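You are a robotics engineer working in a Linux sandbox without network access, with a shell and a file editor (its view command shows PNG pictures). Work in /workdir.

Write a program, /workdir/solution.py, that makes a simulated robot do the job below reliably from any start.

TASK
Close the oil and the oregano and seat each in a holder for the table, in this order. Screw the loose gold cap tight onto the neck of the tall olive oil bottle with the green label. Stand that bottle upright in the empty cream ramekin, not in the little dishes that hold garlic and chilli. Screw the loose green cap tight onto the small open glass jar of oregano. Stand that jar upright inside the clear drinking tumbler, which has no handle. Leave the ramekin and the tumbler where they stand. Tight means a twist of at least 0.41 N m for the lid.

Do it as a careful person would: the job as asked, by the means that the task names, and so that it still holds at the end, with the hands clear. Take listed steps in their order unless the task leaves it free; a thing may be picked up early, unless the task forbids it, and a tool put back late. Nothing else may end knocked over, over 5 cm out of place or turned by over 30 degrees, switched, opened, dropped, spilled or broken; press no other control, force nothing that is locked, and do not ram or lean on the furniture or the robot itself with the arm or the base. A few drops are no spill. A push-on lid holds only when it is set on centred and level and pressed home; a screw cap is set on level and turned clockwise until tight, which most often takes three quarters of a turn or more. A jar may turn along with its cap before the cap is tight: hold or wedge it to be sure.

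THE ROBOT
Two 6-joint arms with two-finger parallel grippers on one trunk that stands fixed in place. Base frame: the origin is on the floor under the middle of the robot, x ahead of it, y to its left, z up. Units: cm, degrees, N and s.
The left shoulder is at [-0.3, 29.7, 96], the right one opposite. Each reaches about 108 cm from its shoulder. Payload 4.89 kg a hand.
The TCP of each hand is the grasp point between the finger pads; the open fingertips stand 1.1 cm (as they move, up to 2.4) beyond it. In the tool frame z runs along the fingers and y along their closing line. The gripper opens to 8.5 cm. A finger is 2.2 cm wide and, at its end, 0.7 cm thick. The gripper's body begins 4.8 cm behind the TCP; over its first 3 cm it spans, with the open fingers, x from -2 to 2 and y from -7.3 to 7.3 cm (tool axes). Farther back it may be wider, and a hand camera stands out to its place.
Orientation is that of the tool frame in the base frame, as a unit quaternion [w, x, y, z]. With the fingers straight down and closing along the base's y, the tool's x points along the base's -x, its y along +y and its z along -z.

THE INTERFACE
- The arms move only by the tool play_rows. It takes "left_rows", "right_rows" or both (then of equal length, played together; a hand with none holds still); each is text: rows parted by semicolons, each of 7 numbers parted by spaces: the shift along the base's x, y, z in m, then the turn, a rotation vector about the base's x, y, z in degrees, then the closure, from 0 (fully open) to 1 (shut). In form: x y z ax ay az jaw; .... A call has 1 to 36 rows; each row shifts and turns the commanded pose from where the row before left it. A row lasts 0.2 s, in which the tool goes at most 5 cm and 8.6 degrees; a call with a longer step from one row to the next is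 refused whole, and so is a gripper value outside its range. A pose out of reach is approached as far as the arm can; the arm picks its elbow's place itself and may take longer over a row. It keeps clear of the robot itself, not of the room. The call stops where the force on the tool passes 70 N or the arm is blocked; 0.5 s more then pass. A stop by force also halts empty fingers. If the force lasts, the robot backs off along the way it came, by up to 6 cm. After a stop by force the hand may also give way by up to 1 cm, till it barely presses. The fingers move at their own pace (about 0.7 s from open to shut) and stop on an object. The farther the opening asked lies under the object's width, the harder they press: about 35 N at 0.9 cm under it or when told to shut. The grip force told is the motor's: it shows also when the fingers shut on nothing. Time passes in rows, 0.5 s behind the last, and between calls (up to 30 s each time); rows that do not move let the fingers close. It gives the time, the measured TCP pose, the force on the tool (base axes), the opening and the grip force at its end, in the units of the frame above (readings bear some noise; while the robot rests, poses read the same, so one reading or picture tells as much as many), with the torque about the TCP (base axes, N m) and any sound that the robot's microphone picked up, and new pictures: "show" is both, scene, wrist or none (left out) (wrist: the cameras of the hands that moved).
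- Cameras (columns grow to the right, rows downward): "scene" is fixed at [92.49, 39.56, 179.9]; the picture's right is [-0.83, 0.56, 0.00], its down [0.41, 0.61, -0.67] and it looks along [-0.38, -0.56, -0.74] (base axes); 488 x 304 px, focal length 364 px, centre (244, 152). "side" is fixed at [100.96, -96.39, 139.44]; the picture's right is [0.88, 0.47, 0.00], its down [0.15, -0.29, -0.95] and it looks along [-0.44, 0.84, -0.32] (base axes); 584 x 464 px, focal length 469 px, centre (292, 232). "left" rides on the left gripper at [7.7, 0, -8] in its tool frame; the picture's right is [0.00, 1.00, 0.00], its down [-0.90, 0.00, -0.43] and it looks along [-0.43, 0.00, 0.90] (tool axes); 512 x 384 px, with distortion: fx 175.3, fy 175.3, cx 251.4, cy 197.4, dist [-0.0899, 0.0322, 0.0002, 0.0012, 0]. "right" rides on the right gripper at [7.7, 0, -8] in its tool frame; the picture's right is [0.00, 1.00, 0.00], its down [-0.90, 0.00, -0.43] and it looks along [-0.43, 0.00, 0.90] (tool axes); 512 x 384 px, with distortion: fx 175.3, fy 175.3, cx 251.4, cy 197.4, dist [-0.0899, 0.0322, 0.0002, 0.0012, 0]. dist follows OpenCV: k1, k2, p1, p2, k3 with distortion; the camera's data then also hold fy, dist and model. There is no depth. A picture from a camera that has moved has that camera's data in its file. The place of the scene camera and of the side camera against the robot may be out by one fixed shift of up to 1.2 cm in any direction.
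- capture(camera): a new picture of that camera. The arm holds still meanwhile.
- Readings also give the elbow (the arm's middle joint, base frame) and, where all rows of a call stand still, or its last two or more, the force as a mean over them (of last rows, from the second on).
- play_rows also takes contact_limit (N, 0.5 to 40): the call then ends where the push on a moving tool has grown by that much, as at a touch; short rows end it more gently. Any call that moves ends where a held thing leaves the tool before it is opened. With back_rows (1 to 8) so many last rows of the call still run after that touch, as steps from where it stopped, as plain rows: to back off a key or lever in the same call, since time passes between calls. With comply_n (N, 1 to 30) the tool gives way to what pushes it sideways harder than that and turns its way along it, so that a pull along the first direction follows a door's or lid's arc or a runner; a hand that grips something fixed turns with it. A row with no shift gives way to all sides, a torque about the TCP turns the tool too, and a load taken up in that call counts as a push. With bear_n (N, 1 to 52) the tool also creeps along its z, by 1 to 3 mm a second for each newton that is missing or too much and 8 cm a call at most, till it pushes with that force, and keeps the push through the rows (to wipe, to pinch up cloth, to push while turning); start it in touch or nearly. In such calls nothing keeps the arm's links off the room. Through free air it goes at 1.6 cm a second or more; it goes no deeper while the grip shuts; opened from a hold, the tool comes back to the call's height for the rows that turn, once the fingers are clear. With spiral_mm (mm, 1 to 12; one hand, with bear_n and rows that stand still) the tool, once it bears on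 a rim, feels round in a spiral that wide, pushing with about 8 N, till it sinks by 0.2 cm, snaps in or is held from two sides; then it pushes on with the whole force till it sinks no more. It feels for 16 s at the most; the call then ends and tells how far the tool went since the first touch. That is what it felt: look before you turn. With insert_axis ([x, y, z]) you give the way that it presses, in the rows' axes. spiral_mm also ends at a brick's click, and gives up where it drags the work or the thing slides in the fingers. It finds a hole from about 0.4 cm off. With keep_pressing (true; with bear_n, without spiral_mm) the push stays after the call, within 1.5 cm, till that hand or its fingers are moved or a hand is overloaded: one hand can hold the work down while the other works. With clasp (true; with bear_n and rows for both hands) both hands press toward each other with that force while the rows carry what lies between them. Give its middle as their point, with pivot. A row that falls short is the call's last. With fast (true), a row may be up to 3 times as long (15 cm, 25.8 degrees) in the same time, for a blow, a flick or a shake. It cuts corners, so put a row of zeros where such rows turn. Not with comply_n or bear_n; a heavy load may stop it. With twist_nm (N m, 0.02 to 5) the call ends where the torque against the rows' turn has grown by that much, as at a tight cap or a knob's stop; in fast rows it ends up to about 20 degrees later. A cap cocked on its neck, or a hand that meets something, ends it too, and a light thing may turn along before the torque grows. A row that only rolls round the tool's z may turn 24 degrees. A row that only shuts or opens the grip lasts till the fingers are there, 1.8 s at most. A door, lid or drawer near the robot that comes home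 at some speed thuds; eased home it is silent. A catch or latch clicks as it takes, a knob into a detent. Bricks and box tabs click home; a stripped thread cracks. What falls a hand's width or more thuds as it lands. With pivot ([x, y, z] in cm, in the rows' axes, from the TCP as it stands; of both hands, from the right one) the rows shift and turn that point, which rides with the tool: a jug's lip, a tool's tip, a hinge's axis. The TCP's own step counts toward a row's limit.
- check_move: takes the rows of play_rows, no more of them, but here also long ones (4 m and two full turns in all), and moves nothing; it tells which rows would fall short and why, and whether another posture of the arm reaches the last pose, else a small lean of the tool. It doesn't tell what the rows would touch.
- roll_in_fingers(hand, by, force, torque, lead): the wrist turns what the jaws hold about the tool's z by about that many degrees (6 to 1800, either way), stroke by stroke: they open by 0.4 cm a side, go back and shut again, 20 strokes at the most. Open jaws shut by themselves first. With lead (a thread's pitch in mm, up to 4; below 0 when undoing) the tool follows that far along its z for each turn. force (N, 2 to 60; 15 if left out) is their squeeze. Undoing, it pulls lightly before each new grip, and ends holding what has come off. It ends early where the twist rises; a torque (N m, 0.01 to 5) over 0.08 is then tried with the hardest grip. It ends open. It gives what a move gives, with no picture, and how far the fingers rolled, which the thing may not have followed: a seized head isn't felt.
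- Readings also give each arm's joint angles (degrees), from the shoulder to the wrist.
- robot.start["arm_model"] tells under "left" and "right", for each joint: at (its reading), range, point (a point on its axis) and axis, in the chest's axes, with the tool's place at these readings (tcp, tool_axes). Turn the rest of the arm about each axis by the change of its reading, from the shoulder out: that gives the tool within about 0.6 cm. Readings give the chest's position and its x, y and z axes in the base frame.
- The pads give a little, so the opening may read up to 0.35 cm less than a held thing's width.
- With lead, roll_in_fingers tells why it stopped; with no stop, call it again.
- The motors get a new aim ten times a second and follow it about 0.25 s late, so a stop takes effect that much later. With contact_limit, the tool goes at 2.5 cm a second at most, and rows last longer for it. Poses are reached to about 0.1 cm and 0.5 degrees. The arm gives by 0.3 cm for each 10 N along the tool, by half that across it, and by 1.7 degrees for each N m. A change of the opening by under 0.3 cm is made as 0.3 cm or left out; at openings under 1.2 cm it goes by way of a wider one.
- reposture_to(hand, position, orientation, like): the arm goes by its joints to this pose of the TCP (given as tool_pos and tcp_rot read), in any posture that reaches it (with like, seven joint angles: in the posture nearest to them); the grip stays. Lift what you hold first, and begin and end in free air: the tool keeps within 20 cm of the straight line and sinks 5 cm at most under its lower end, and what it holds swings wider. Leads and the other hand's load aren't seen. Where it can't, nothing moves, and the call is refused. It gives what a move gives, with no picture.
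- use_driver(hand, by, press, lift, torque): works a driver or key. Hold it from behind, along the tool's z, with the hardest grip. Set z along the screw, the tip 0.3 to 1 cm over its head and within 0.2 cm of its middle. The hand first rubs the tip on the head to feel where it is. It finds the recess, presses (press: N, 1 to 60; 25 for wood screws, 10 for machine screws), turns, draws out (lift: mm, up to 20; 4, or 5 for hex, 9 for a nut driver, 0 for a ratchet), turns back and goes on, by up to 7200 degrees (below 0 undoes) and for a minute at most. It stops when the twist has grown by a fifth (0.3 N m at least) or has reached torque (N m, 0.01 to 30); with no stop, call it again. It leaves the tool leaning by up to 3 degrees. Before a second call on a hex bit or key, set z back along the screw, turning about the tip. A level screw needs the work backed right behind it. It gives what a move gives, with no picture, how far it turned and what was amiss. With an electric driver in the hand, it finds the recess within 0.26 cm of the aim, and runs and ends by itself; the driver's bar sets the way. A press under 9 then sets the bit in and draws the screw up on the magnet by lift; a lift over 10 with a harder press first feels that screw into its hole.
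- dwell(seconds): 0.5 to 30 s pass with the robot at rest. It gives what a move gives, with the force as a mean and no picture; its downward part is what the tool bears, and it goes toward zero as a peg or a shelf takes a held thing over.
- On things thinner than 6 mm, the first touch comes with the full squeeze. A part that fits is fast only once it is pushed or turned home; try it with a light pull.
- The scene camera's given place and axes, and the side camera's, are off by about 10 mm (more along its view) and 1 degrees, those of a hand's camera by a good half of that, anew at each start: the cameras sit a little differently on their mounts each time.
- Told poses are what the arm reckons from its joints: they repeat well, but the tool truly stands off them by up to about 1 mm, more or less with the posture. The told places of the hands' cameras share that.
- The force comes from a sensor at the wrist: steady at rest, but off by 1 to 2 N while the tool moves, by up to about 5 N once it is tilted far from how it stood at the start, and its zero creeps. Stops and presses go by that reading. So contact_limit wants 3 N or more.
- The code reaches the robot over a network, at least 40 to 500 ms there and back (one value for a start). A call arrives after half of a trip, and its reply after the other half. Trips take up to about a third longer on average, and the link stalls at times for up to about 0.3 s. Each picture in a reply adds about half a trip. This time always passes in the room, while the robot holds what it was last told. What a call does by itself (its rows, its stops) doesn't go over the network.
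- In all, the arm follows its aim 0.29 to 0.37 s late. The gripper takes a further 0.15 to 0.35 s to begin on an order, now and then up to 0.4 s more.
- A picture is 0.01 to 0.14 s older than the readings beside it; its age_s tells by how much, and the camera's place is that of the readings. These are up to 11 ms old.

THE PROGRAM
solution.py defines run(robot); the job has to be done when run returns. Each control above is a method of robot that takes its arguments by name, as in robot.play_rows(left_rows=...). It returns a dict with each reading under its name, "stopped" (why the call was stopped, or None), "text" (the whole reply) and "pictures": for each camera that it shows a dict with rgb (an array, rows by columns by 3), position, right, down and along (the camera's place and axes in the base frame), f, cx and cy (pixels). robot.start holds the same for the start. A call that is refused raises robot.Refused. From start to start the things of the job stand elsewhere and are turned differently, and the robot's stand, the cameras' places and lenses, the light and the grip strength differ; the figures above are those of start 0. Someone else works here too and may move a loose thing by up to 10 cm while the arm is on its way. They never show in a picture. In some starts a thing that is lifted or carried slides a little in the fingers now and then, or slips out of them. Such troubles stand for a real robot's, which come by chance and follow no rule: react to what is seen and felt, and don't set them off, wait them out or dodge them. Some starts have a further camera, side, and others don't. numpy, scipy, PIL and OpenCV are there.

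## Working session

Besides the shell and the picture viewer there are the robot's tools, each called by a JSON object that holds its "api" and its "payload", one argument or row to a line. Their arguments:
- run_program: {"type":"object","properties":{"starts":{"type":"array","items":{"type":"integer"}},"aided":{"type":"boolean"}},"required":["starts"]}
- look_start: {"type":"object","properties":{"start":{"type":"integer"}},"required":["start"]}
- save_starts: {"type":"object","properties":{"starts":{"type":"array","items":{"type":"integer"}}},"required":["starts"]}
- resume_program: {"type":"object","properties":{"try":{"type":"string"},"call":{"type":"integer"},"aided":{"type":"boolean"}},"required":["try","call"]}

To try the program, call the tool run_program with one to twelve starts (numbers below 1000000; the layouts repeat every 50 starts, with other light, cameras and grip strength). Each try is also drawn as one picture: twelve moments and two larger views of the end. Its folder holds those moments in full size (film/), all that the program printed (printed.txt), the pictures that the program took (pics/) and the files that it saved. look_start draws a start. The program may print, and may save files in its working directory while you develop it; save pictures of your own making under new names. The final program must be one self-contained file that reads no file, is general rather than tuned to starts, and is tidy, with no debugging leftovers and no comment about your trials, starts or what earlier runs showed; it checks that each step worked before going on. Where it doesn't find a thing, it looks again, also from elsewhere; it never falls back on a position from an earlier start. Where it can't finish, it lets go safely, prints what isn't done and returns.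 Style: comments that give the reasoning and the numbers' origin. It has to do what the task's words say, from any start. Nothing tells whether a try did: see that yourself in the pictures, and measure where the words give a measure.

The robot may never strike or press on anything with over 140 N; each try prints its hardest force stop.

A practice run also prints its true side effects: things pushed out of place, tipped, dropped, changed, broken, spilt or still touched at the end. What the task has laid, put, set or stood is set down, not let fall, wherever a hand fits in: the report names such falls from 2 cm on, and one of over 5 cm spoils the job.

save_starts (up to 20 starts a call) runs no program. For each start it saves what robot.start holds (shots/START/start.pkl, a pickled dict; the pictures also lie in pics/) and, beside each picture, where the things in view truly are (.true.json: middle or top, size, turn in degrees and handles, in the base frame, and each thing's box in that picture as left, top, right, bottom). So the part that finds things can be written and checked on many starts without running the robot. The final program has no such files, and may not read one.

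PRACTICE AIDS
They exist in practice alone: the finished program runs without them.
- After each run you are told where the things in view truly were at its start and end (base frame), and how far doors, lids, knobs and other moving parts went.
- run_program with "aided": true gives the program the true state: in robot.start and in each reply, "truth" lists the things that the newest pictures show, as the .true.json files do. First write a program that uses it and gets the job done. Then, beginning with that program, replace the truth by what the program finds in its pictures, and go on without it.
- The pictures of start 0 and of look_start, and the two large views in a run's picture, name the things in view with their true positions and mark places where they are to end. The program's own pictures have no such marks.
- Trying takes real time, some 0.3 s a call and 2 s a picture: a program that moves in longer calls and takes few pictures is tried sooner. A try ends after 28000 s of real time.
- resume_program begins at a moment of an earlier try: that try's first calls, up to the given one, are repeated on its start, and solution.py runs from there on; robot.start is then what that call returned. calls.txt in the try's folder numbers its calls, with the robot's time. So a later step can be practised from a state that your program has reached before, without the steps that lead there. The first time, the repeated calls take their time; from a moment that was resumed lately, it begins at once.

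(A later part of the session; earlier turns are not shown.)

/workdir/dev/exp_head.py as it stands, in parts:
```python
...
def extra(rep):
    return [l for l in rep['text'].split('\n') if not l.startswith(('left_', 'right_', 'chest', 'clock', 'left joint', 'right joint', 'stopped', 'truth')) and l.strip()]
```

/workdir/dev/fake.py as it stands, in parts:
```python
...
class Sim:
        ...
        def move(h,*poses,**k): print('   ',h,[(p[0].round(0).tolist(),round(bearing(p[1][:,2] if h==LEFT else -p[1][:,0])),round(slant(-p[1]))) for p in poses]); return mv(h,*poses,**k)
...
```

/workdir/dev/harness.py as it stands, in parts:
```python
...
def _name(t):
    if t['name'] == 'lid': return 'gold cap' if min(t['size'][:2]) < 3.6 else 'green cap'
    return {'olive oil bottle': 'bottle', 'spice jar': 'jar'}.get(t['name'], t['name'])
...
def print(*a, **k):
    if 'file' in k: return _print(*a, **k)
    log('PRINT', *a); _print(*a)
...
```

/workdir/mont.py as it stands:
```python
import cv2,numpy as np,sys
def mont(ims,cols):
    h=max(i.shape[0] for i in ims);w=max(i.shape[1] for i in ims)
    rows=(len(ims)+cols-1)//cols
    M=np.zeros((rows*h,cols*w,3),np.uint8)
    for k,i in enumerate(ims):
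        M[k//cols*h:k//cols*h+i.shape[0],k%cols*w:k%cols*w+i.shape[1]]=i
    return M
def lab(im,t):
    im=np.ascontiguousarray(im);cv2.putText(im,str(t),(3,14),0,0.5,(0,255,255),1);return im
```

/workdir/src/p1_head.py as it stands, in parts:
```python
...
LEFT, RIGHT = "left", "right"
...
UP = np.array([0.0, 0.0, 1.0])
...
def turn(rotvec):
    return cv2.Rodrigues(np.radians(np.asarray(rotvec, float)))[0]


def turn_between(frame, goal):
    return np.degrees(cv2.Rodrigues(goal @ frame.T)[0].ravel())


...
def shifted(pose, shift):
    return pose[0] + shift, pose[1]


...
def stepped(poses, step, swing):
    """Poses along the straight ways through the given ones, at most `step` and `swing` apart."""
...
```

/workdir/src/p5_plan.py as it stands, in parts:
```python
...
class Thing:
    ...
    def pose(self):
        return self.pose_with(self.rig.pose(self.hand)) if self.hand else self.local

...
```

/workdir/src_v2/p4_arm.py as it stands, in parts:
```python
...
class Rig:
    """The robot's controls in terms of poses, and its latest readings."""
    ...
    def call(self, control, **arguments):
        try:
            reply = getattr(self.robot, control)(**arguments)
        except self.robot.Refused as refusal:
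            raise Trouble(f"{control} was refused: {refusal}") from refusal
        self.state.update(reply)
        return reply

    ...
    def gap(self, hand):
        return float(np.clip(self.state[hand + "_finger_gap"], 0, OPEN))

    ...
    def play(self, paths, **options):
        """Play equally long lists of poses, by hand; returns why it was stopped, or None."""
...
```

```bash
cd /workdir; cat src/p2*.py src/p3*.py; sed -n 150,166p runs/019_start17/calls.txt | cut -c1-250
```

```text
# ---------------------------------------------------------------- pictures

def mounted(told, error):
    """A camera's place and axes (rows), given a shift and a turn of its mount in its own axes."""
    place, axes = told
    return place + error[:3] @ axes, turn(error[3:]).T @ axes


class View:
    """A hand camera's picture, with the corrected place of the camera."""

    def __init__(self, picture, hand, pose, gap, other_arm):
        self.hand, self.pose, self.gap, self.other_arm = hand, pose, gap, other_arm
        self.rgb = np.ascontiguousarray(picture["rgb"], np.uint8)
        self.told = (np.array(picture["position"], float),
                     np.array([picture[k] for k in ("right", "down", "along")], float))
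        self.place, self.axes = self.told
        # The told centre counts from the picture's corner, OpenCV from the first pixel's middle.
        self.lens = np.array([[picture["f"], 0, picture["cx"] - 0.5],
                              [0, picture.get("fy", picture["f"]), picture["cy"] - 0.5], [0, 0, 1]])
        self.warp = [float(k) for k in picture.get("dist", np.zeros(5))]

        # On a square-root scale an edge counts nearly alike in the shade and in the glare.
        tone = cv2.GaussianBlur(np.sqrt(self.rgb.astype(np.float32) / 255), (0, 0), 0.6)
        self.grey = tone.mean(2)
        gx = cv2.Scharr(tone, cv2.CV_32F, 1, 0) / 32
        gy = cv2.Scharr(tone, cv2.CV_32F, 0, 1) / 32
        # The gradient with its angle doubled, so that both flanks of a thin line add up.
        self.edges = np.dstack([(gx * gx - gy * gy).mean(2), (2 * gx * gy).mean(2), (gx * gx + gy * gy).mean(2)])
        self.grain = float(np.percentile(self.edges[:220, :, 2], 40))  # the fingers begin at row 220
        self.set_mount(np.zeros(6))

    def set_mount(self, error):
        self.place, self.axes = mounted(self.told, error)
        self.clear = self._clear_of_robot()
        self._fields = {}

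    def project(self, points):
        """Pixels of points; those behind or far beside the camera land off the picture."""
        local = (np.asarray(points, np.float32) - self.place.astype(np.float32)) @ self.axes.T.astype(np.float32)
        depth = np.maximum(local[..., 2], 0.05)
        x, y = local[..., 0] / depth, local[..., 1] / depth
        r2 = np.minimum(x * x + y * y, 6)
        k1, k2, p1, p2, k3 = self.warp
        (fx, _, cx), (_, fy, cy) = self.lens[:2].tolist()
        gain = 1 + r2 * (k1 + r2 * (k2 + r2 * k3))
        u = fx * (x * gain + 2 * p1 * x * y + p2 * (r2 + 2 * x * x)) + cx
        v = fy * (y * gain + 2 * p2 * x * y + p1 * (r2 + 2 * y * y)) + cy
        return np.clip(np.stack([u, v], -1), -2000, 2500)

    @staticmethod
    def sample(image, pixels):
        """Image values at pixels of any shape; zero off the picture."""
        flat = np.asarray(pixels, np.float32).reshape(-1, 2)
        padded = np.zeros((-(-len(flat) // 512) * 512, 2), np.float32)  # remap takes no long sides
        padded[:len(flat)] = flat
        values = cv2.remap(image, padded.reshape(-1, 512, 2), None, cv2.INTER_LINEAR)
        return values.reshape(len(padded), -1)[:len(flat)].reshape(pixels.shape[:-1] + image.shape[2:])

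    def _clear_of_robot(self):
        """1 where the picture shows the room, 0 where it shows the robot."""
        mask = np.ones(self.grey.shape, np.uint8)
        (tcp, frame), half, tip = self.pose, self.gap / 2, tip_reach(self.gap)
        # One side of the gripper, traced in its own pictures, as outlines (y, z) with a
        # half width: pad, linkage, palm.
        parts = [([(half, tip), (half + 0.8, tip), (half + 1.4, tip - 4), (half, tip - 4)], 1.15),
                 ([(half + 0.2, tip - 3.8), (half + 3, tip - 4.2), (half + 3.2, tip - 5), (5.5, -8), (0.8, -6.5)], 2.0),
                 ([(0, -4.6), (3.2, -4.6), (3.2, -8), (0, -8)], 1.6)]
        outlines = [tcp + np.array([(x, side * y, z) for y, z in outline for x in (-width, width)]) @ frame.T
                    for (outline, width), side in itertools.product(parts, (-1, 1))]
        circle = np.array([heading(a)[:2] for a in range(0, 360, 45)])
        for centre, radius in zip(self.other_arm[:, :3], self.other_arm[:, 3]):
            if (centre - self.place) @ self.axes[2] > radius:
                outlines.append(centre + radius * circle @ unit(np.cross(centre - self.place, self.axes[:2])))
        for outline in outlines:
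            cv2.fillConvexPoly(mask, cv2.convexHull(self.project(outline).astype(np.int32)), 0)
        return cv2.erode(mask, np.ones((7, 7), np.uint8), borderValue=0).astype(np.float32)

    def hide(self, shape, pose):
        """Leave out the part of the picture that a thing covers."""
        foot, axes = pose
        points, _ = shape.outline(((self.place - foot) @ axes)[None])
        cv2.fillConvexPoly(self.clear, cv2.convexHull(self.project(points[0] @ axes.T + foot).astype(np.int32)), 0)
        self._fields = {}

    def field(self, blur):
        """Per pixel: the edge's doubled direction (length up to 1 for a clean edge) and `clear`."""
        if blur not in self._fields:
            edges = cv2.GaussianBlur(self.edges, (0, 0), blur)
            # Three times the grain's energy halves an edge's vote: specks count for little.
            share = self.clear / (edges[..., 2] + 3 * self.grain + 1e-9)
            self._fields[blur] = np.dstack([edges[..., 0] * share, edges[..., 1] * share, self.clear])
        return self._fields[blur]


class Speckle:
    """What the counter's speckle tells: the cameras' mount errors, and where the counter begins.

    Laid flat on the counter, all pictures must show a patch of it at the same place. The
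    arms' poses are good to 0.1, so the offsets that remain are due to the mounts.
    """

    STEP, PATCH = 0.2, 15  # cm a pixel (about what the cameras resolve); half a patch in pixels

    def __init__(self):
        self.grid = ground_grid((46, 112), (-66, 66), self.STEP)  # all that the hands can reach
        self.error = {LEFT: np.zeros(6), RIGHT: np.zeros(6)}
        self.cameras, self.maps, self.matches = [], [], np.zeros((0, 8))

    def _flatten(self, view):
        """The picture's fine pattern as a map of the counter, and where that map is valid."""
        pixels = view.project(self.grid)
        flat = view.sample(view.grey, pixels)
        band = cv2.GaussianBlur(flat, (0, 0), 0.7) - cv2.GaussianBlur(flat, (0, 0), 2.5)
        band /= np.sqrt(cv2.GaussianBlur(band * band, (0, 0), 4) + 1e-6)
        # Farther than 55 the speckle is too fine for the camera.
        valid = (view.sample(view.clear, pixels) > 0.99) & (np.linalg.norm(self.grid - view.place, axis=2) < 55)
        return band * valid, valid.astype(np.uint8)

    def _add(self, view, search):
        """Match a view with the earlier ones: rows of two views' numbers and their rays."""
        band, valid = self._flatten(view)
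        half, wide, rows = self.PATCH, self.PATCH + search, []
        whole = cv2.erode(valid, np.ones((2 * half + 1,) * 2, np.uint8), borderValue=0)
        for number, earlier, its_whole, place, axes in self.maps:
            for r, c in np.argwhere((whole & its_whole)[wide:-wide:20, wide:-wide:20]) * 20 + wide:
                fit = cv2.matchTemplate(band[r - wide:r + wide + 1, c - wide:c + wide + 1],
                                        earlier[r - half:r + half + 1, c - half:c + half + 1], cv2.TM_CCOEFF_NORMED)
                _, peak, _, (v, u) = cv2.minMaxLoc(fit)
                if peak < 0.3 or not (0 < u < 2 * search and 0 < v < 2 * search):
                    continue
                rivals = fit.copy()
                rivals[max(u - 2, 0):u + 3, max(v - 2, 0):v + 3] = 0
                # A straight edge matches all along itself: only a lone peak counts.
                if rivals.max() < 0.65 * peak:
                    sides = fit[[u - 1, u + 1], v], fit[u, [v - 1, v + 1]]
                    fine = [(b - a) / (2 * (2 * peak - a - b) + 1e-9) for a, b in sides]
                    there = self.grid[r, c] + np.r_[np.add([u, v], fine) - search, 0] * self.STEP
                    rows.append([number, len(self.cameras), *axes @ (self.grid[r, c] - place),
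                                 *view.axes @ (there - view.place)])
        self.matches = np.vstack([self.matches, np.reshape(rows, (-1, 8))])
        # The first dozen views cover the whole counter; the last few overlap most with the next.
        self.maps = self.maps[:12] + self.maps[12:][-3:] + [(len(self.cameras), band, whole, view.place, view.axes)]
        self.cameras.append((view.hand, view.told))

    def _offsets(self, errors):
        """How far apart each matched patch lies in its two pictures, with these mount errors."""
        poses = [mounted(told, errors[:6] if hand == LEFT else errors[6:12]) for hand, told in self.cameras]
        places, axes = (np.array(part) for part in zip(*poses))
        spots = []
        for side in (0, 1):
            index = self.matches[:, side].astype(int)
            rays = np.einsum("nk,nkl->nl", self.matches[:, 2 + 3 * side:5 + 3 * side], axes[index])
            drop = COUNTER + errors[12] - places[index, 2:]
            spots.append(places[index, :2] + rays[:, :2] * drop / rays[:, 2:])
        return (spots[0] - spots[1]).ravel()

    def correct(self, views, search=5, scatter=0.07):
        """Take new views into the calibration, and put their cameras right."""
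        for view in views:
            view.set_mount(self.error[view.hand])
            self._add(view, search)
        if len(self.matches) >= 40:
            # A weak prior holds the mounts near the told ones, and the counter near its height.
            errors = least_squares(lambda e: np.r_[self._offsets(e), 0.1 * e],
                                   np.r_[self.error[LEFT], self.error[RIGHT], 0], loss="cauchy", f_scale=scatter,
                                   ftol=1e-5).x
            self.error = {LEFT: errors[:6], RIGHT: errors[6:12]}
            for view in views:
                view.set_mount(self.error[view.hand])

    def start(self, views):
        """Calibrate from scratch. Raw mounts put a patch up to 3 cm apart, corrected ones under 0.6."""
        for search, scatter in ((16, 0.2), (5, 0.07)):
            self.cameras, self.maps, self.matches = [], [], np.zeros((0, 8))
            self.correct(views, search, scatter)

    def front_edge(self, views):
        """The x from which on the views agree: before it they show the floor, each differently."""
        bands, valid = (np.array(part, np.float32) for part in zip(*map(self._flatten, views)))
        count = valid.sum(0)
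        agreeing = (bands.sum(0) ** 2 - (bands ** 2).sum(0)).sum(1)
        share = ndimage.uniform_filter1d(agreeing / np.maximum((count * (count - 1)).sum(1), 100), 5)
        return float(self.grid[np.argmax(share > 0.5 * share.max()), 0, 0]) + 0.5


# ---------------------------------------------------------------- outlines

SQUARE, BODY, BODY_CORNER = "square", 5.9, 1.2  # the bottle's body: its width, its corners' radius


class Shape:
    """A thing's outline as a camera would see it, to be scored against the edges in pictures.

    tiers: (radius, top) of the upright cylinders that enclose it.
    rings: (radius, height, part, points), where part is "all" or the half "near" or "far".
    walls: (radius, height, radius, height, points a side).
    A radius of SQUARE stands for the bottle's body.
    """

    def __init__(self, tiers, rings, walls):
        self.tiers, self.rings, self.walls = tiers, rings, walls
        self.radius, self.height = tiers[0][0], tiers[-1][1]
        self.square = any(wall[0] is SQUARE for wall in walls)

    def capped(self, cap, top):
        """This outline with a cap on it, whose top is at the given height."""
        foot = top - cap.height
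        return Shape(self.tiers + [(cap.radius, top)],
                     [ring for ring in self.rings if ring[1] < foot] + [(r, z + foot, *more) for r, z, *more in cap.rings],
                     [wall for wall in self.walls if wall[3] < foot]
                     + [(r0, z0 + foot, r1, z1 + foot, count) for r0, z0, r1, z1, count in cap.walls])

    def front(self):
        """The part of a holder's outline that a thing standing in it does not hide."""
        rings = [(radius, height, "near", min(count, 12)) for radius, height, part, count in self.rings if part != "far"]
        return Shape(self.tiers, rings, self.walls)

    def outline(self, eye):
        """Points and tangents for cameras at `eye` (n x 3), all in the thing's own axes."""
        toward = np.arctan2(eye[:, 1:2], eye[:, :1])
        away = np.hypot(eye[:, :1], eye[:, 1:2]) + 1e-6
        points, tangents = [], []

        def add(to, *parts):
            to.append(np.stack(np.broadcast_arrays(*parts, toward)[:3], -1))

        for radius, height, part, count in self.rings:
            share = (np.arange(count) + 0.5) / count - 0.5
            if radius is SQUARE:
                # The edges of the two faces that are turned to the camera.
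                first = np.floor(toward / (np.pi / 2)) * np.pi / 2
                for face in (first + 0 * share, first + np.pi / 2 + 0 * share):
                    cos, sin, side = np.cos(face), np.sin(face), share * (BODY - 2 * BODY_CORNER)
                    add(points, BODY / 2 * cos - side * sin, BODY / 2 * sin + side * cos, height)
                    add(tangents, -sin, cos, 0)
            else:
                middle, span = {"all": (0, 2 * np.pi), "near": (0, 2.6), "far": (np.pi, 2.6)}[part]
                angle = toward + middle + span * share
                add(points, radius * np.cos(angle), radius * np.sin(angle), height)
                add(tangents, -np.sin(angle), np.cos(angle), 0)
        for (r0, z0, r1, z1, count), side in itertools.product(self.walls, (-1, 1)):
            share = (np.arange(count) + 0.5) / count
            # The wall shows its edge where the line of sight grazes it.
            angle = toward + side * np.arccos(np.minimum((3.5 if r0 is SQUARE else r0) / away, 1)) + 0 * share
            cos, sin, height = np.cos(angle), np.sin(angle), z0 + (z1 - z0) * share
            if r0 is SQUARE:
                inner = BODY / 2 - BODY_CORNER
                add(points, inner * np.sign(cos) + BODY_CORNER * cos, inner * np.sign(sin) + BODY_CORNER * sin, height)
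                add(tangents, 0 * cos, 0, 1)
            else:
                radius, (out, up) = r0 + (r1 - r0) * share, unit([r1 - r0, z1 - z0])
                add(points, radius * cos, radius * sin, height)
                add(tangents, out * cos, out * sin, up)
        return np.concatenate(points, 1), np.concatenate(tangents, 1)

    def votes(self, view, feet, axes, blur):
        """For each foot and outline point: how well the edge there agrees, and if it is in view."""
        points, tangents = self.outline((view.place - feet) @ axes)
        points = points @ axes.T + feet[:, None]
        pixels = view.project(points)
        du, dv = np.moveaxis(view.project(points + 0.1 * tangents @ axes.T) - pixels, -1, 0)
        field = view.sample(view.field(blur), pixels)
        agree = (field[..., 0] * (dv * dv - du * du) - 2 * field[..., 1] * du * dv) / (du * du + dv * dv + 1e-9)
        return agree, field[..., 2]

    def score(self, views, feet, axes, blur=0.7):
        """The mean agreement: 0 by chance, 1 for a clean outline. Near views count for more."""
        feet = np.reshape(feet, (-1, 3))
        middles = feet + self.height / 2 * axes[:, 2]
        total, weight = np.zeros(len(feet)), np.zeros(len(feet))
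        for view in views:
            trust = np.minimum(30 / np.linalg.norm(middles - view.place, axis=1), 1) ** 2
            inside = np.abs(view.project(middles) - view.lens[:2, 2]).max(1) < 330
            use = np.flatnonzero(inside & (trust > 0.15))
            if len(use):
                agree, seen = self.votes(view, feet[use], axes, blur)
                total[use] += trust[use] * agree.mean(1)
                weight[use] += trust[use] * seen.mean(1)
        # What is barely in view must not win on a few lucky points.
        return total / np.maximum(weight, 0.3 * len(views) ** 0.6)

    def fit(self, views, pose, reach, swing=0.0):
        """Close in on the best pose; returns its score and the pose.

        The thing may shift by `reach` along x and y and, where that would show, turn by `swing`
        about its middle. Each round searches a finer lattice in sharper edges.
        """
        foot, axes = pose
        half = self.height / 2 * axes[:, 2]
        swing *= self.square or lies(axes)
        lattice = np.array(list(itertools.product(range(-5, 6), range(-5, 6), [0])))

        def moved(shift, angle):
            return foot + shift + half - turn(UP * angle) @ half, turn(UP * angle) @ axes

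        shift, angle, best = np.zeros(3), 0.0, 0.0
        for step, share, blur in ((reach / 5, 1 / 4, 1.4), (max(reach / 20, 0.04), 1 / 10, 0.9), (0.02, 1 / 30, 0.7)):
            shifts = shift + step * lattice
            angles = angle + share * swing * np.arange(-4, 5) if swing else [angle]
            scores = np.array([self.score(views, *moved(shifts, a), blur) for a in angles])
            # Where the views cannot tell poses apart, the one nearest the expected pose wins.
            odds = scores - 0.02 * (shifts ** 2).sum(1) - 0.005 * np.square(np.divide(angles, 10))[:, None]
            a, s = np.unravel_index(odds.argmax(), odds.shape)
            shift, angle, best = shifts[s], angles[a], float(scores[a, s])
        return best, moved(shift, angle)


# Sizes as measured between the fingers; rings and walls as they best match close pictures.
SHAPES = {
    "bottle": Shape([(3.9, 22.0), (1.5, 28.8)],
                    [(SQUARE, 0.45, "near", 5), (1.3, 26.7, "near", 3), (1.25, 28.8, "all", 8)],
                    [(SQUARE, 0.8, SQUARE, 18.5, 12), (2.8, 20.45, 1.55, 22.3, 2), (1.25, 23.5, 1.25, 26.3, 4)]),
    "tumbler": Shape([(4.0, 9.2)], [(3.85, 9.15, "all", 36), (3.35, 0.0, "near", 5)], [(3.35, 0.3, 3.9, 7.5, 6)]),
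    "ramekin": Shape([(4.5, 4.6)],
                     [(4.35, 4.5, "all", 20), (4.0, 4.6, "all", 16), (3.6, 1.0, "far", 8), (4.2, 0.1, "near", 8)],
                     [(4.15, 0.5, 4.4, 4.2, 3)]),
    "green cap": Shape([(1.95, 1.8)], [(1.8, 1.75, "all", 16), (1.95, 0.1, "near", 8)], [(1.95, 0.3, 1.95, 1.5, 2)]),
    "gold cap": Shape([(1.65, 2.0)], [(1.52, 1.95, "all", 16), (1.52, 0.0, "near", 8)], [(1.6, 0.3, 1.6, 1.7, 2)]),
    "jar": Shape([(2.15, 10.0)],
                 [(1.65, 10.0, "far", 8), (1.48, 10.0, "near", 5), (2.1, 0.4, "near", 6), (2.05, 5.55, "near", 3)],
                 [(2.1, 0.3, 2.1, 7.5, 10), (1.85, 8.4, 1.72, 9.8, 2)]),
}


def tint(views, middle, radius, around):
    """How a round patch differs from the counter around it: logs of green/red, blue/red and red.

    Glare hides colours in the views from straight above, so the middle one of the views decides.
    """
    ring = np.array([heading(a) for a in range(0, 360, 30)])
    found = []
    for view in views:
        colours = []
        for points in (middle + np.vstack([ring * radius, ring * radius / 2]), above(middle, 0) + ring * around):
            pixels = view.project(points)
            seen = view.sample(view.clear, pixels) > 0.9
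            if seen.mean() > 0.5:
                red, green, blue = np.log(view.sample(view.rgb, pixels)[seen] + 12.0).T
                colours.append(np.median([green - red, blue - red, red], axis=1))
        if len(colours) == 2 and dist(view.place, middle) < 60:
            found.append(colours[0] - colours[1])
    return np.median(found, axis=0) if found else np.zeros(3)


def wrong_colour(name, views, pose, height):
    """From 0 to 1: how much the colours speak against a thing of this height at this pose.

    Against the beige counter the green cap has a green/red of 0.6 and the gold one a blue/red
    of -0.7. The cream ramekin is bluer than the counter; the dish of garlic is yellower, and
    the dish of chilli much darker.
    """
    foot, axes = pose
    if name == "ramekin":
        _, blue, red = tint(views, above(foot, 2.5), 2, 7)
        return float(np.clip(max((0.04 - blue) / 0.12, (-0.15 - red) / 0.2), 0, 1))
    if name.endswith("cap"):
        green, blue, _ = tint(views, foot + (height - 0.7) * axes[:, 2], 1.1, 3.4)
        off = (0.3 - green) / 0.3 if name == "green cap" else max((blue + 0.3) / 0.4, (green - 0.1) / 0.2)
        return float(np.clip(off, 0, 1))
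    return 0.0


def greenness(views, points):
    """For each point, the share of the views that show green there; near views count for more."""
    total, weight = 0, 0.5
    for view in views:
        pixels = view.project(points)
        red, green, _ = np.log(view.sample(view.rgb, pixels) + 12.0).T
        trust = view.sample(view.clear, pixels) * np.minimum(45 / np.linalg.norm(points - view.place, axis=1), 1) ** 2
        total, weight = total + trust * (green > red + 0.1), weight + trust
    return total / weight
150 412.3 s play_rows
151 413.9 s play_rows
152 415.7 s play_rows
153 417.5 s play_rows
154 419.4 s play_rows
155 421.1 s play_rows
156 423.1 s play_rows
157 425.0 s play_rows
158 445.2 s roll_in_fingers
159 447.2 s play_rows
160 450.2 s play_rows
161 451.8 s play_rows
162 459.9 s play_rows
163 460.9 s play_rows
164 464.2 s play_rows
165 465.4 s play_rows
166 467.2 s play_rows
```

```bash
cd /workdir; grep -h -A1 "rolled (" runs/01[2359]_*/log.txt | grep -o "STOP stopped in row [0-9]*" | sort | uniq -c; cat hexp.sh exp.sh; cat dev/exp4.py; cat dev/exp_head.py 2>/dev/null | head -40; ls dev; ls runs/019_start17
```

```text
     10 STOP stopped in row 5
     17 STOP stopped in row 6
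      4 STOP stopped in row 7
     16 STOP stopped in row 8
      2 STOP stopped in row 9
#!/bin/sh
cd /workdir; cat src/p*.py dev/harness.py dev/$1.py > solution.py; python3 -m py_compile solution.py
#!/bin/sh
cat src/p*.py dev/exp_head.py dev/$1.py > solution.py

def prep(job):
    """the jar has just fallen out of the right hand"""
    rig = job.rig; T = {_name(t): t for t in rig.call('capture', camera='scene')['truth']}
    (b, gc, r), (j, c, t) = job.sets
    b.put((above(T['bottle']['centre'], .8), turn(UP * T['bottle']['yaw']))); r.put((above(T['bottle']['centre'], 0), np.eye(3)))
    b.tight = j.tight = True; b.loose = r.loose = False
    job.note_cap(b, gc, True); job.note_cap(j, c, True)
    rig.closure[RIGHT] = 1; rig.closure[LEFT] = 1 - rig.gap(LEFT) / OPEN
    tcp = rig.pose(RIGHT)[0]; j.grip = HOIST['jar']; j.put((tcp - 10.5 * UP, np.eye(3)), RIGHT)
    t.put((above(T['tumbler']['centre'], 0), np.eye(3))); job.eyes.rounds = 1

np.set_printoptions(precision=2, suppress=True, linewidth=200)
def _name(t):
    if t['name'] == 'lid': return 'gold cap' if min(t['size'][:2]) < 3.6 else 'green cap'
    return {'olive oil bottle': 'bottle', 'spice jar': 'jar'}.get(t['name'], t['name'])
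def tru(rig, cam='scene'):
    r = rig.call('capture', camera=cam)
    return {_name(t): t for t in r['truth']}
def extra(rep):
    return [l for l in rep['text'].split('\n') if not l.startswith(('left_', 'right_', 'chest', 'clock', 'left joint', 'right joint', 'stopped', 'truth')) and l.strip()]
a1.py
a2.py
a3.py
a4.py
a5.py
ba.py
cal.py
cal1.py
cal2.py
cam.py
e1.py
e2.py
e3.py
e4.py
e5.py
e6.py
elev.py
exp1.py
exp2.py
exp3.py
exp4.py
exp_head.py
fake.py
fing.py
harness.py
lay.py
learn.py
lib0.py
off.py
sub.py
t1.py
t10.py
t11.py
t12.py
t2.py
t3.py
t4.py
t5.py
t6.py
t7.py
t8.py
t9.py
u1.py
u2.py
u3.py
u4.py
u5.py
u6.py
calls.txt
film
film.png
log.txt
pics
printed.txt
shots.pkl
solution.py
```

```bash
cd /workdir; cat > dev/exp5.py <<'EOF'

def run(robot):
    rig = Rig(robot); rig.closure = {LEFT: 1.0, RIGHT: 1.0}
    def show(w):
        T = {_name(t): t for t in rig.state.get('truth') or []}
        print(w, rig.pose(RIGHT)[0], rig.state['right_force'], rig.state['right_wrist_torque'], 'L', rig.pose(LEFT)[0], rig.state['left_force'], 'gaps', rig.gap(LEFT), rig.gap(RIGHT), {n: (T[n]['centre'], T[n].get('yaw')) for n in ('jar', 'green cap') if n in T})
    show('start')
    p0 = rig.pose(RIGHT)
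    r = rig.play({RIGHT: stepped([p0, shifted(p0, 1.2 * UP)], 0.12, 2)}, contact_limit=8, show='wrist'); print(r); show('pulled')
    rig.move(RIGHT, p0, step=0.4); rig.call('capture', camera='right'); show('back')
    p0 = rig.pose(RIGHT)
    r = rig.play({RIGHT: stepped([p0, shifted(p0, 2.0 * UP)], 0.12, 2)}, contact_limit=8, show='wrist'); print(r); show('pulled2')
    rig.move(RIGHT, p0, step=0.4); rig.call('capture', camera='right'); show('back')
    # tightness: turn counter-clockwise (seen from above) until the twist has grown by 0.45
    p0 = rig.pose(RIGHT)
    for lim in (0.42, 0.8):
        r = rig.play({RIGHT: stepped([p0, (p0[0], turn(UP * 20) @ p0[1])], 1, 0.5)}, twist_nm=lim, show='wrist'); print(lim, r); show('ccw'); print('turned', turn_between(p0[1], rig.pose(RIGHT)[1]))
        rig.move(RIGHT, p0, step=0.4); rig.call('capture', camera='right'); show('back')
EOF
./exp.sh exp5; sed -n 60,76p runs/019_start17/log.txt | cut -c1-200
```

```text
 355.2     candidates green cap [30, 31] 0.89 0.89 [ 65.  -10.2] | -0.04 0.23 [ 51.3 -18.8] err [ 0.   -0.19  0.  ] tilt 0.0/0
 358.0     confirm green cap [32] score 0.91 True [ 65.01 -10.16  91.4 ] err [ 0.01 -0.16  0.  ] tilt 0.0/0  
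 367.6     shut_on green cap  [ 64.98 -10.11  91.4 ] err [-0.02 -0.01  0.  ] tilt 0.0/0 gap 3.92 
 376.6     carry green cap  [ 58.33 -19.07  92.3 ] err [-0.07 -0.07  0.  ] tilt 0.0/0 gap 3.92 F [-0.1, 0.0, 0.2] T [-0.01, -0.04, 0.0]
 378.3     lower green cap 0.0 [ 58.31 -19.07  91.4 ] err [-0.09 -0.07  0.  ] tilt 0.0/0 gap 3.92 F [-0.2, -0.3, 1.3] T [0.07, -0.07, -0.01]
 378.3 > take jar (call 136)
 384.5     confirm jar [33] score 0.52 True [ 80.89 -17.98  91.4 ] err [-0.01 -0.08  0.  ] tilt 0.0/0  
 387.2     confirm jar [34] score 0.49 True [ 80.87 -17.96  91.4 ] err [-0.03 -0.06  0.  ] tilt 0.0/0  
 397.4     shut_on jar  [ 80.84 -18.02  91.4 ] err [-0.06 -0.12  0.  ] tilt 0.0/0 gap 4.15 
 397.4 > seat green cap jar (call 145)
 405.9     carry green cap  [ 80.95 -18.02 103.34] err [-0.05 -0.01 -0.36] tilt 0.3/2 gap 3.89 F [-0.7, -0.8, -0.1] T [0.11, -0.11, -0.01]
 410.7     lower green cap -0.3700498375428509 [ 80.84 -18.    99.93] err [-0.06 -0.   -0.37] tilt 0.1/1 gap 3.89 F [-0.5, -0.2, 1.0] T [0.03, -0.12, 0.01]
 412.3        side force [-1.4, -2.7, -0.6]
 413.9        side force [1.8, 2.1, -0.7]
 415.7        side force [0.1, 0.2, -0.4]
 415.7     caught True
 415.7     insert green cap  [ 80.84 -18.06 100.07] err [-0.06 -0.06 -0.33] tilt 0.1/1 gap 3.89 F [0.1, 0.2, -0.4] T [0.07, -0.04, 0.01]
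```

{"api": "resume_program", "payload": {
  "try": "019_start17",
  "call": 159,
  "aided": true
}}

```text
start 17: the program ran to its end; ended at 491 s after 14 calls; force stops 0; side effects: spice jar is still touched; spice jar/cap is still touched; picture: runs/020_start17/film.png
truly, at the start (base frame, cm): olive oil bottle middle [59.8, -2.9, 105.8], turned 174.0 degrees; ramekin middle [64.6, 44.0, 93.7], turned 172.0 degrees; spice jar middle [80.9, -17.9, 96.4], turned 110.0 degrees; tumbler middle [60.8, -37.0, 96.0], turned -39.0 degrees
truly, at the end (base frame, cm): olive oil bottle middle [64.5, 44.0, 106.6], turned -168.0 degrees; ramekin middle [64.6, 44.0, 93.7], turned 172.0 degrees; spice jar middle [81.0, -18.0, 96.6], turned 106.0 degrees; tumbler middle [60.8, -37.0, 96.0], turned -39.0 degrees; lid middle [80.9, -18.0, 101.1], turned 96.0 degrees; chilli dish middle [88.5, -28.0, 93.7], turned -90.0 degrees; fettuccine nest middle [100.3, -17.5, 93.7], turned 10.0 degrees; top drawer middle [85.2, -22.9, 78.5], slid to 0.0 (shut 0.0, open 57.5); garlic dish middle [89.5, -40.0, 93.7], turned -90.0 degrees; blue plate middle [105.0, -17.5, 92.2], turned -90.0 degrees; salt shaker middle [102.0, -32.5, 95.8], turned -90.0 degrees; fettuccine nest middle [107.3, -21.6, 93.7], turned -90.0 degrees; fettuccine nest middle [107.3, -13.4, 93.7], turned -40.0 degrees; garlic bulb middle [99.5, 5.0, 95.2], turned -90.0 degrees; chopping board middle [94.7, 6.0, 92.0], turned -87.0 degrees; garlic bulb middle [97.5, -47.5, 94.0], turned -10.0 degrees
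truly, parts that move: back left burner knob turns from 0 (shut) to 165 (open) degrees: 0 at the start, 0 to 0 on the way, 0 at the end; top drawer slides from 0 (shut) to 575 (open) mm: 0 at the start, 0 to 0 on the way, 0 at the end; second drawer slides from 0 (shut) to 575 (open) mm: 0 at the start, 0 to 0 on the way, 0 at the end
start [ 80.89 -18.05 102.46] [-0.5, -0.8, -0.3] [0.08, -0.09, 0.0] L [ 80.46 -17.8   97.72] [-1.3, -0.3, -1.9] gaps 4.12 3.92 {'jar': ([81.0, -18.0, 96.4], 106.0), 'green cap': ([81.0, -18.0, 100.9], 95.0)}
None
pulled [ 80.89 -18.04 103.48] [0.0, -0.4, -5.1] [0.01, -0.12, -0.02] L [ 80.47 -17.79  97.88] [-1.9, -0.4, 2.1] gaps 4.12 3.92 {'jar': ([81.0, -18.0, 96.6], 106.0), 'green cap': ([80.9, -18.0, 101.0], 95.0)}
back [ 80.87 -18.04 103.33] [-0.8, -0.8, 11.6] [-0.01, 0.09, 0.02] L [ 80.46 -17.79  97.71] [-1.5, 0.7, -2.9] gaps 4.12 3.92 {'jar': ([80.9, -18.0, 96.4], 106.0), 'green cap': ([80.9, -18.0, 100.8], 95.0)}
stopped in row 13 (right hand): the force on the tool changed by as much as was asked; the commanded pose now lies on the row's line, as far along as the tool got
pulled2 [ 80.88 -18.04 103.67] [-0.6, -0.9, -2.1] [0.04, -0.08, 0.0] L [ 80.46 -17.8   98.06] [-1.1, -0.3, -0.8] gaps 4.12 3.92 {'jar': ([81.0, -18.0, 96.7], 106.0), 'green cap': ([81.0, -18.0, 101.2], 95.0)}
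back [ 80.92 -18.03 103.54] [-0.7, -0.7, 4.3] [0.05, -0.07, 0.01] L [ 80.48 -17.8   97.93] [-1.0, -0.5, -6.7] gaps 4.12 3.92 {'jar': ([81.0, -18.0, 96.6], 106.0), 'green cap': ([81.0, -18.0, 101.1], 95.0)}
0.42 None
ccw [ 80.86 -18.06 103.58] [1.9, -0.6, 4.3] [0.05, -0.09, -0.21] L [ 80.44 -17.8   97.96] [-3.0, -0.6, -7.0] gaps 4.12 3.92 {'jar': ([80.9, -18.0, 96.6], 107.0), 'green cap': ([80.9, -18.0, 101.1], 114.0)}
turned [ 0.03 -0.06 19.11]
back [ 80.9  -18.07 103.53] [-0.4, -1.0, 5.2] [-0.02, -0.06, 0.39] L [ 80.49 -17.81  97.93] [-1.1, -0.2, -8.3] gaps 4.12 3.92 {'jar': ([81.0, -18.0, 96.6], 106.0), 'green cap': ([81.0, -18.0, 101.1], 96.0)}
0.8 None
ccw [ 80.9  -18.05 103.55] [0.3, -1.0, 4.9] [0.06, -0.18, -0.17] L [ 80.47 -17.8   97.94] [-2.3, 0.1, -7.1] gaps 4.12 3.92 {'jar': ([80.9, -18.0, 96.6], 107.0), 'green cap': ([80.9, -18.0, 101.1], 115.0)}
turned [-0.08  0.14 20.16]
back [ 80.88 -18.07 103.56] [-0.2, -0.6, 4.5] [0.04, -0.08, 0.39] L [ 80.48 -17.82  97.96] [-1.7, -0.7, -7.3] gaps 4.12 3.92 {'jar': ([81.0, -18.0, 96.6], 106.0), 'green cap': ([80.9, -18.0, 101.1], 96.0)}
```

```bash
cd /workdir; cat > dev/exp6.py <<'EOF'

def run(robot):
    rig = Rig(robot); rig.closure = {LEFT: 1.0, RIGHT: 1.0}
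    p0 = rig.pose(RIGHT)
    def show(w):
        T = {_name(t): t for t in rig.state.get('truth') or []}
        print(w, f"hand {turn_between(p0[1], rig.pose(RIGHT)[1])[2]:.1f} TR {rig.state['right_wrist_torque'][2]} TL {rig.state['left_wrist_torque'][2]} Fz {rig.state['right_force'][2]}", [T[n].get('yaw') for n in ('jar', 'green cap') if n in T], [e for e in extra(rig.state)])
    rig.call('capture', camera='right'); show('start')
    print(rig.state['truth'][[_name(t) for t in rig.state['truth']].index('green cap')])
    last = 0
    for a in list(range(-1, -9, -1)) + [-10, -12, -14, -17, -20, -10, -5, 0, 3, 6, 10, 15, 20, 30, 40, 30, 20, 10, 5, 0, -5]:
        rig.call('play_rows', right_rows=';'.join([f'0 0 0 0 0 {(a - last) / 3} 1'] * 3 + ['0 0 0 0 0 0 1'] * 2), show='wrist'); last = a
        show(a)
EOF
./exp.sh exp6
```

```text
(no output)
```

{"api": "resume_program", "payload": {
  "try": "019_start17",
  "call": 159,
  "aided": true
}}

```text
start 17: the program ran to its end; ended at 502 s after 30 calls; force stops 0; side effects: spice jar is still touched; spice jar/cap is still touched; picture: runs/021_start17/film.png
truly, at the start (base frame, cm): olive oil bottle middle [59.8, -2.9, 105.8], turned 174.0 degrees; ramekin middle [64.6, 44.0, 93.7], turned 172.0 degrees; spice jar middle [80.9, -17.9, 96.4], turned 110.0 degrees; tumbler middle [60.8, -37.0, 96.0], turned -39.0 degrees
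truly, at the end (base frame, cm): olive oil bottle middle [64.5, 44.0, 106.6], turned -168.0 degrees; ramekin middle [64.6, 44.0, 93.7], turned 172.0 degrees; spice jar middle [80.9, -18.0, 96.4], turned 105.0 degrees; tumbler middle [60.8, -37.0, 96.0], turned -39.0 degrees; lid middle [80.9, -18.0, 100.9], turned 101.0 degrees; chilli dish middle [88.5, -28.0, 93.7], turned -90.0 degrees; fettuccine nest middle [100.3, -17.5, 93.7], turned 10.0 degrees; garlic dish middle [89.5, -40.0, 93.7], turned -90.0 degrees; blue plate middle [105.0, -17.5, 92.2], turned -90.0 degrees; salt shaker middle [102.0, -32.5, 95.8], turned -90.0 degrees; fettuccine nest middle [107.3, -21.6, 93.7], turned -90.0 degrees; fettuccine nest middle [107.3, -13.4, 93.7], turned -40.0 degrees; garlic bulb middle [99.5, 5.0, 95.2], turned -90.0 degrees; chopping board middle [94.7, 6.0, 92.0], turned -87.0 degrees; garlic bulb middle [97.5, -47.5, 94.0], turned -10.0 degrees; lemon middle [96.0, 16.0, 95.4], turned -60.0 degrees
start hand 0.0 TR 0.0 TL 0.14 Fz -0.3 [106.0, 95.0] ['taken']
{'name': 'lid', 'centre': [81.0, -18.0, 100.9], 'size': [3.9, 3.9, 1.8], 'yaw': 95.0, 'tilt': 0, 'foot_top_z': [99.9, 101.8]}
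-1 hand -0.7 TR 0.33 TL -0.2 Fz -0.2 [106.0, 94.0] []
-2 hand -1.2 TR 0.52 TL -0.36 Fz 0.1 [105.0, 93.0] []
-3 hand -1.7 TR 0.73 TL -0.56 Fz -0.2 [105.0, 93.0] []
-4 hand -2.4 TR 1.01 TL -0.85 Fz -0.1 [105.0, 92.0] []
-5 hand -3.2 TR 1.07 TL -0.91 Fz 0.0 [104.0, 92.0] []
-6 hand -4.4 TR 1.03 TL -0.9 Fz -0.2 [104.0, 92.0] []
-7 hand -5.1 TR 1.03 TL -0.89 Fz 0.0 [104.0, 92.0] []
-8 hand -6.4 TR 1.02 TL -0.88 Fz 0.1 [104.0, 92.0] []
-10 hand -8.5 TR 0.93 TL -0.77 Fz -0.1 [104.0, 92.0] []
-12 hand -10.4 TR 0.98 TL -0.85 Fz 0.1 [104.0, 92.0] []
-14 hand -12.1 TR 1.12 TL -0.97 Fz 0.4 [104.0, 92.0] []
-17 hand -15.4 TR 1.01 TL -0.97 Fz 0.2 [103.0, 90.0] []
-20 hand -18.4 TR 0.97 TL -0.79 Fz 0.1 [100.0, 87.0] []
-10 hand -10.8 TR -0.4 TL 0.52 Fz 0.3 [106.0, 95.0] []
-5 hand -5.9 TR -0.39 TL 0.59 Fz 0.3 [106.0, 100.0] []
0 hand -0.8 TR -0.3 TL 0.45 Fz 0.4 [106.0, 105.0] []
3 hand 2.3 TR -0.26 TL 0.41 Fz 0.3 [106.0, 108.0] []
6 hand 5.3 TR -0.22 TL 0.31 Fz 0.2 [106.0, 111.0] []
10 hand 9.4 TR -0.16 TL 0.25 Fz 1.6 [106.0, 115.0] []
15 hand 14.8 TR -0.06 TL 0.17 Fz 1.8 [105.0, 121.0] []
20 hand 19.8 TR -0.05 TL 0.13 Fz 2.4 [105.0, 126.0] []
30 hand 29.6 TR -0.04 TL 0.11 Fz 2.6 [105.0, 135.0] []
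40 hand 39.7 TR -0.03 TL 0.09 Fz 2.5 [105.0, 145.0] []
30 hand 30.1 TR 0.04 TL 0.05 Fz 2.5 [105.0, 136.0] []
20 hand 20.1 TR 0.03 TL 0.02 Fz 2.1 [105.0, 126.0] []
10 hand 10.1 TR 0.14 TL -0.03 Fz 0.5 [105.0, 116.0] []
5 hand 5.2 TR 0.21 TL -0.12 Fz 0.7 [105.0, 111.0] []
0 hand 0.4 TR 0.27 TL -0.2 Fz 0.5 [105.0, 106.0] []
-5 hand -4.4 TR 0.35 TL -0.29 Fz 0.5 [105.0, 101.0] []
```

```bash
cd /workdir; cat dev/off.py; cat dev/t11.py | head -50; cat dev/sub.py
```

```text
import sys,pickle,glob,json,time,os
sys.path.insert(0,'/workdir')
from mont import *
for f in sorted(glob.glob('/workdir/src/p*.py')): exec(compile(open(f).read(),f,'exec'))
np.set_printoptions(precision=2,suppress=True,linewidth=170)
RUNS=sorted(glob.glob('/workdir/runs/00[89]_start*'),key=lambda r:int(r.split('start')[1]))
NAMES={'olive oil bottle':'bottle','ramekin':'ramekin','spice jar':'jar','tumbler':'tumbler'}
def truth(s):
    T={}
    for f in glob.glob(f'/workdir/shots/{s%50}/pics/*.true.json'):
        for t in json.load(open(f))['things']:
            if t['name'] in NAMES: T[NAMES[t['name']]]=np.array(t['centre'][:2]+[t['yaw']])
    return T
def load(run):
    S=[s for s in pickle.load(open(run+'/shots.pkl','rb')) if s['cam'] in (LEFT,RIGHT)]
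    V=[View(s,s['cam'],(s['p'],s['R']),s['gap'],np.zeros((0,4))) for s in S]
    if os.path.exists(run+'/mount.pkl'):
        err=pickle.load(open(run+'/mount.pkl','rb'))
        for v in V: v.set_mount(err[v.hand])
    for v,s in zip(V,S): v.truth=s['truth']
    return V
def shots(run):
    S=pickle.load(open(f'/workdir/runs/{run}/shots.pkl','rb')); V=[]
    for s in S:
        v=View(dict(s['pic'],rgb=cv2.imdecode(s['png'],1)),s['hand'],s['pose'],s['gap'],s['other']); v.set_mount(s.get('mount',np.zeros(6))); v.truth=s['truth']; v.call=s['call']; V.append(v)
    return V
def bgr(v): return np.ascontiguousarray(v.rgb[...,::-1])
def overlay(v,shape,pose,zoom=4,size=100,centre=None,gain=1.0):
    pts,_=shape.outline(((v.place-pose[0])@pose[1])[None]); px=v.project(pts[0]@pose[1].T+pose[0])
    c=(px.min(0)+px.max(0))/2 if centre is None else np.array(centre,float)
    M=np.array([[zoom,0,(size/2-c[0])*zoom],[0,zoom,(size/2-c[1])*zoom]])
    im=cv2.warpAffine((255*(bgr(v)/255.)**gain).astype(np.uint8),M,(int(size*zoom),int(size*zoom)),flags=cv2.INTER_CUBIC)
    for p in px@M[:,:2].T+M[:,2]: cv2.circle(im,tuple(np.round(p*16).astype(int)),24,(255,0,255),-1,16,4)
    return im
def tpose(v,name,h=None):
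    t=v.truth[name]; return np.array(t['centre'][:2]+[t['foot_top_z'][0]]), turn(UP*t['yaw'])
exec(open('/workdir/dev/off.py').read())
part=int(sys.argv[1]); hide=int(sys.argv[2]); Q=float(sys.argv[3]) if len(sys.argv)>3 else 50
def nm(t):
    if t['name']=='lid': return 'gold cap' if min(t['size'][:2])<3.6 else 'green cap'
    return NAMES.get(t['name'])
sets=[(r,) for r in RUNS]+[(r,) for r in sorted(glob.glob('/workdir/runs/01[3-9]_start*')) if os.path.exists(r+'/log.txt')]
for (r,) in sets[part::2]:
    if '/00' in r:
        V=load(r)[:12]; T={nm(t):t['centre'] for v in V for t in v.truth if nm(t)}
    else:
        V=shots(r.split('/')[-1]); T={}
        for v in V[::-1][-16:]: T.update({n:t['centre'] for n,t in v.truth.items()})
        V=V[:12]
    edge=Speckle().front_edge(V); grid=ground_grid((edge,edge+40),(-62,62),0.5); taken=[]; out=[]
    E=Eyes(None,None,None)
    for n in SHAPES:
        th=Thing(n,None); f=E.candidates(th,V,grid,taken); taken.append((f[0][2][0],th.shape.radius))
        if hide and n=='bottle':
            for v in V: v.hide(th.shape,f[0][2])
        e=dist(f[0][2][0][:2],T[n][:2]) if n in T else -1
        out.append(f"{f[0][0]:.2f}/{f[1][0]:.2f}{'?' if e<0 else 'X' if e>1 else ' '}")
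    print(r[-10:].rjust(12),*out,flush=True)
def sub(f,a,b,n=1):
    f='/workdir/src/'+[x for x in __import__('os').listdir('/workdir/src') if x.startswith(f)][0] if len(f)==2 else f
    s=open(f).read(); assert s.count(a)==n,(f,a,s.count(a)); open(f,'w').write(s.replace(a,b))
```

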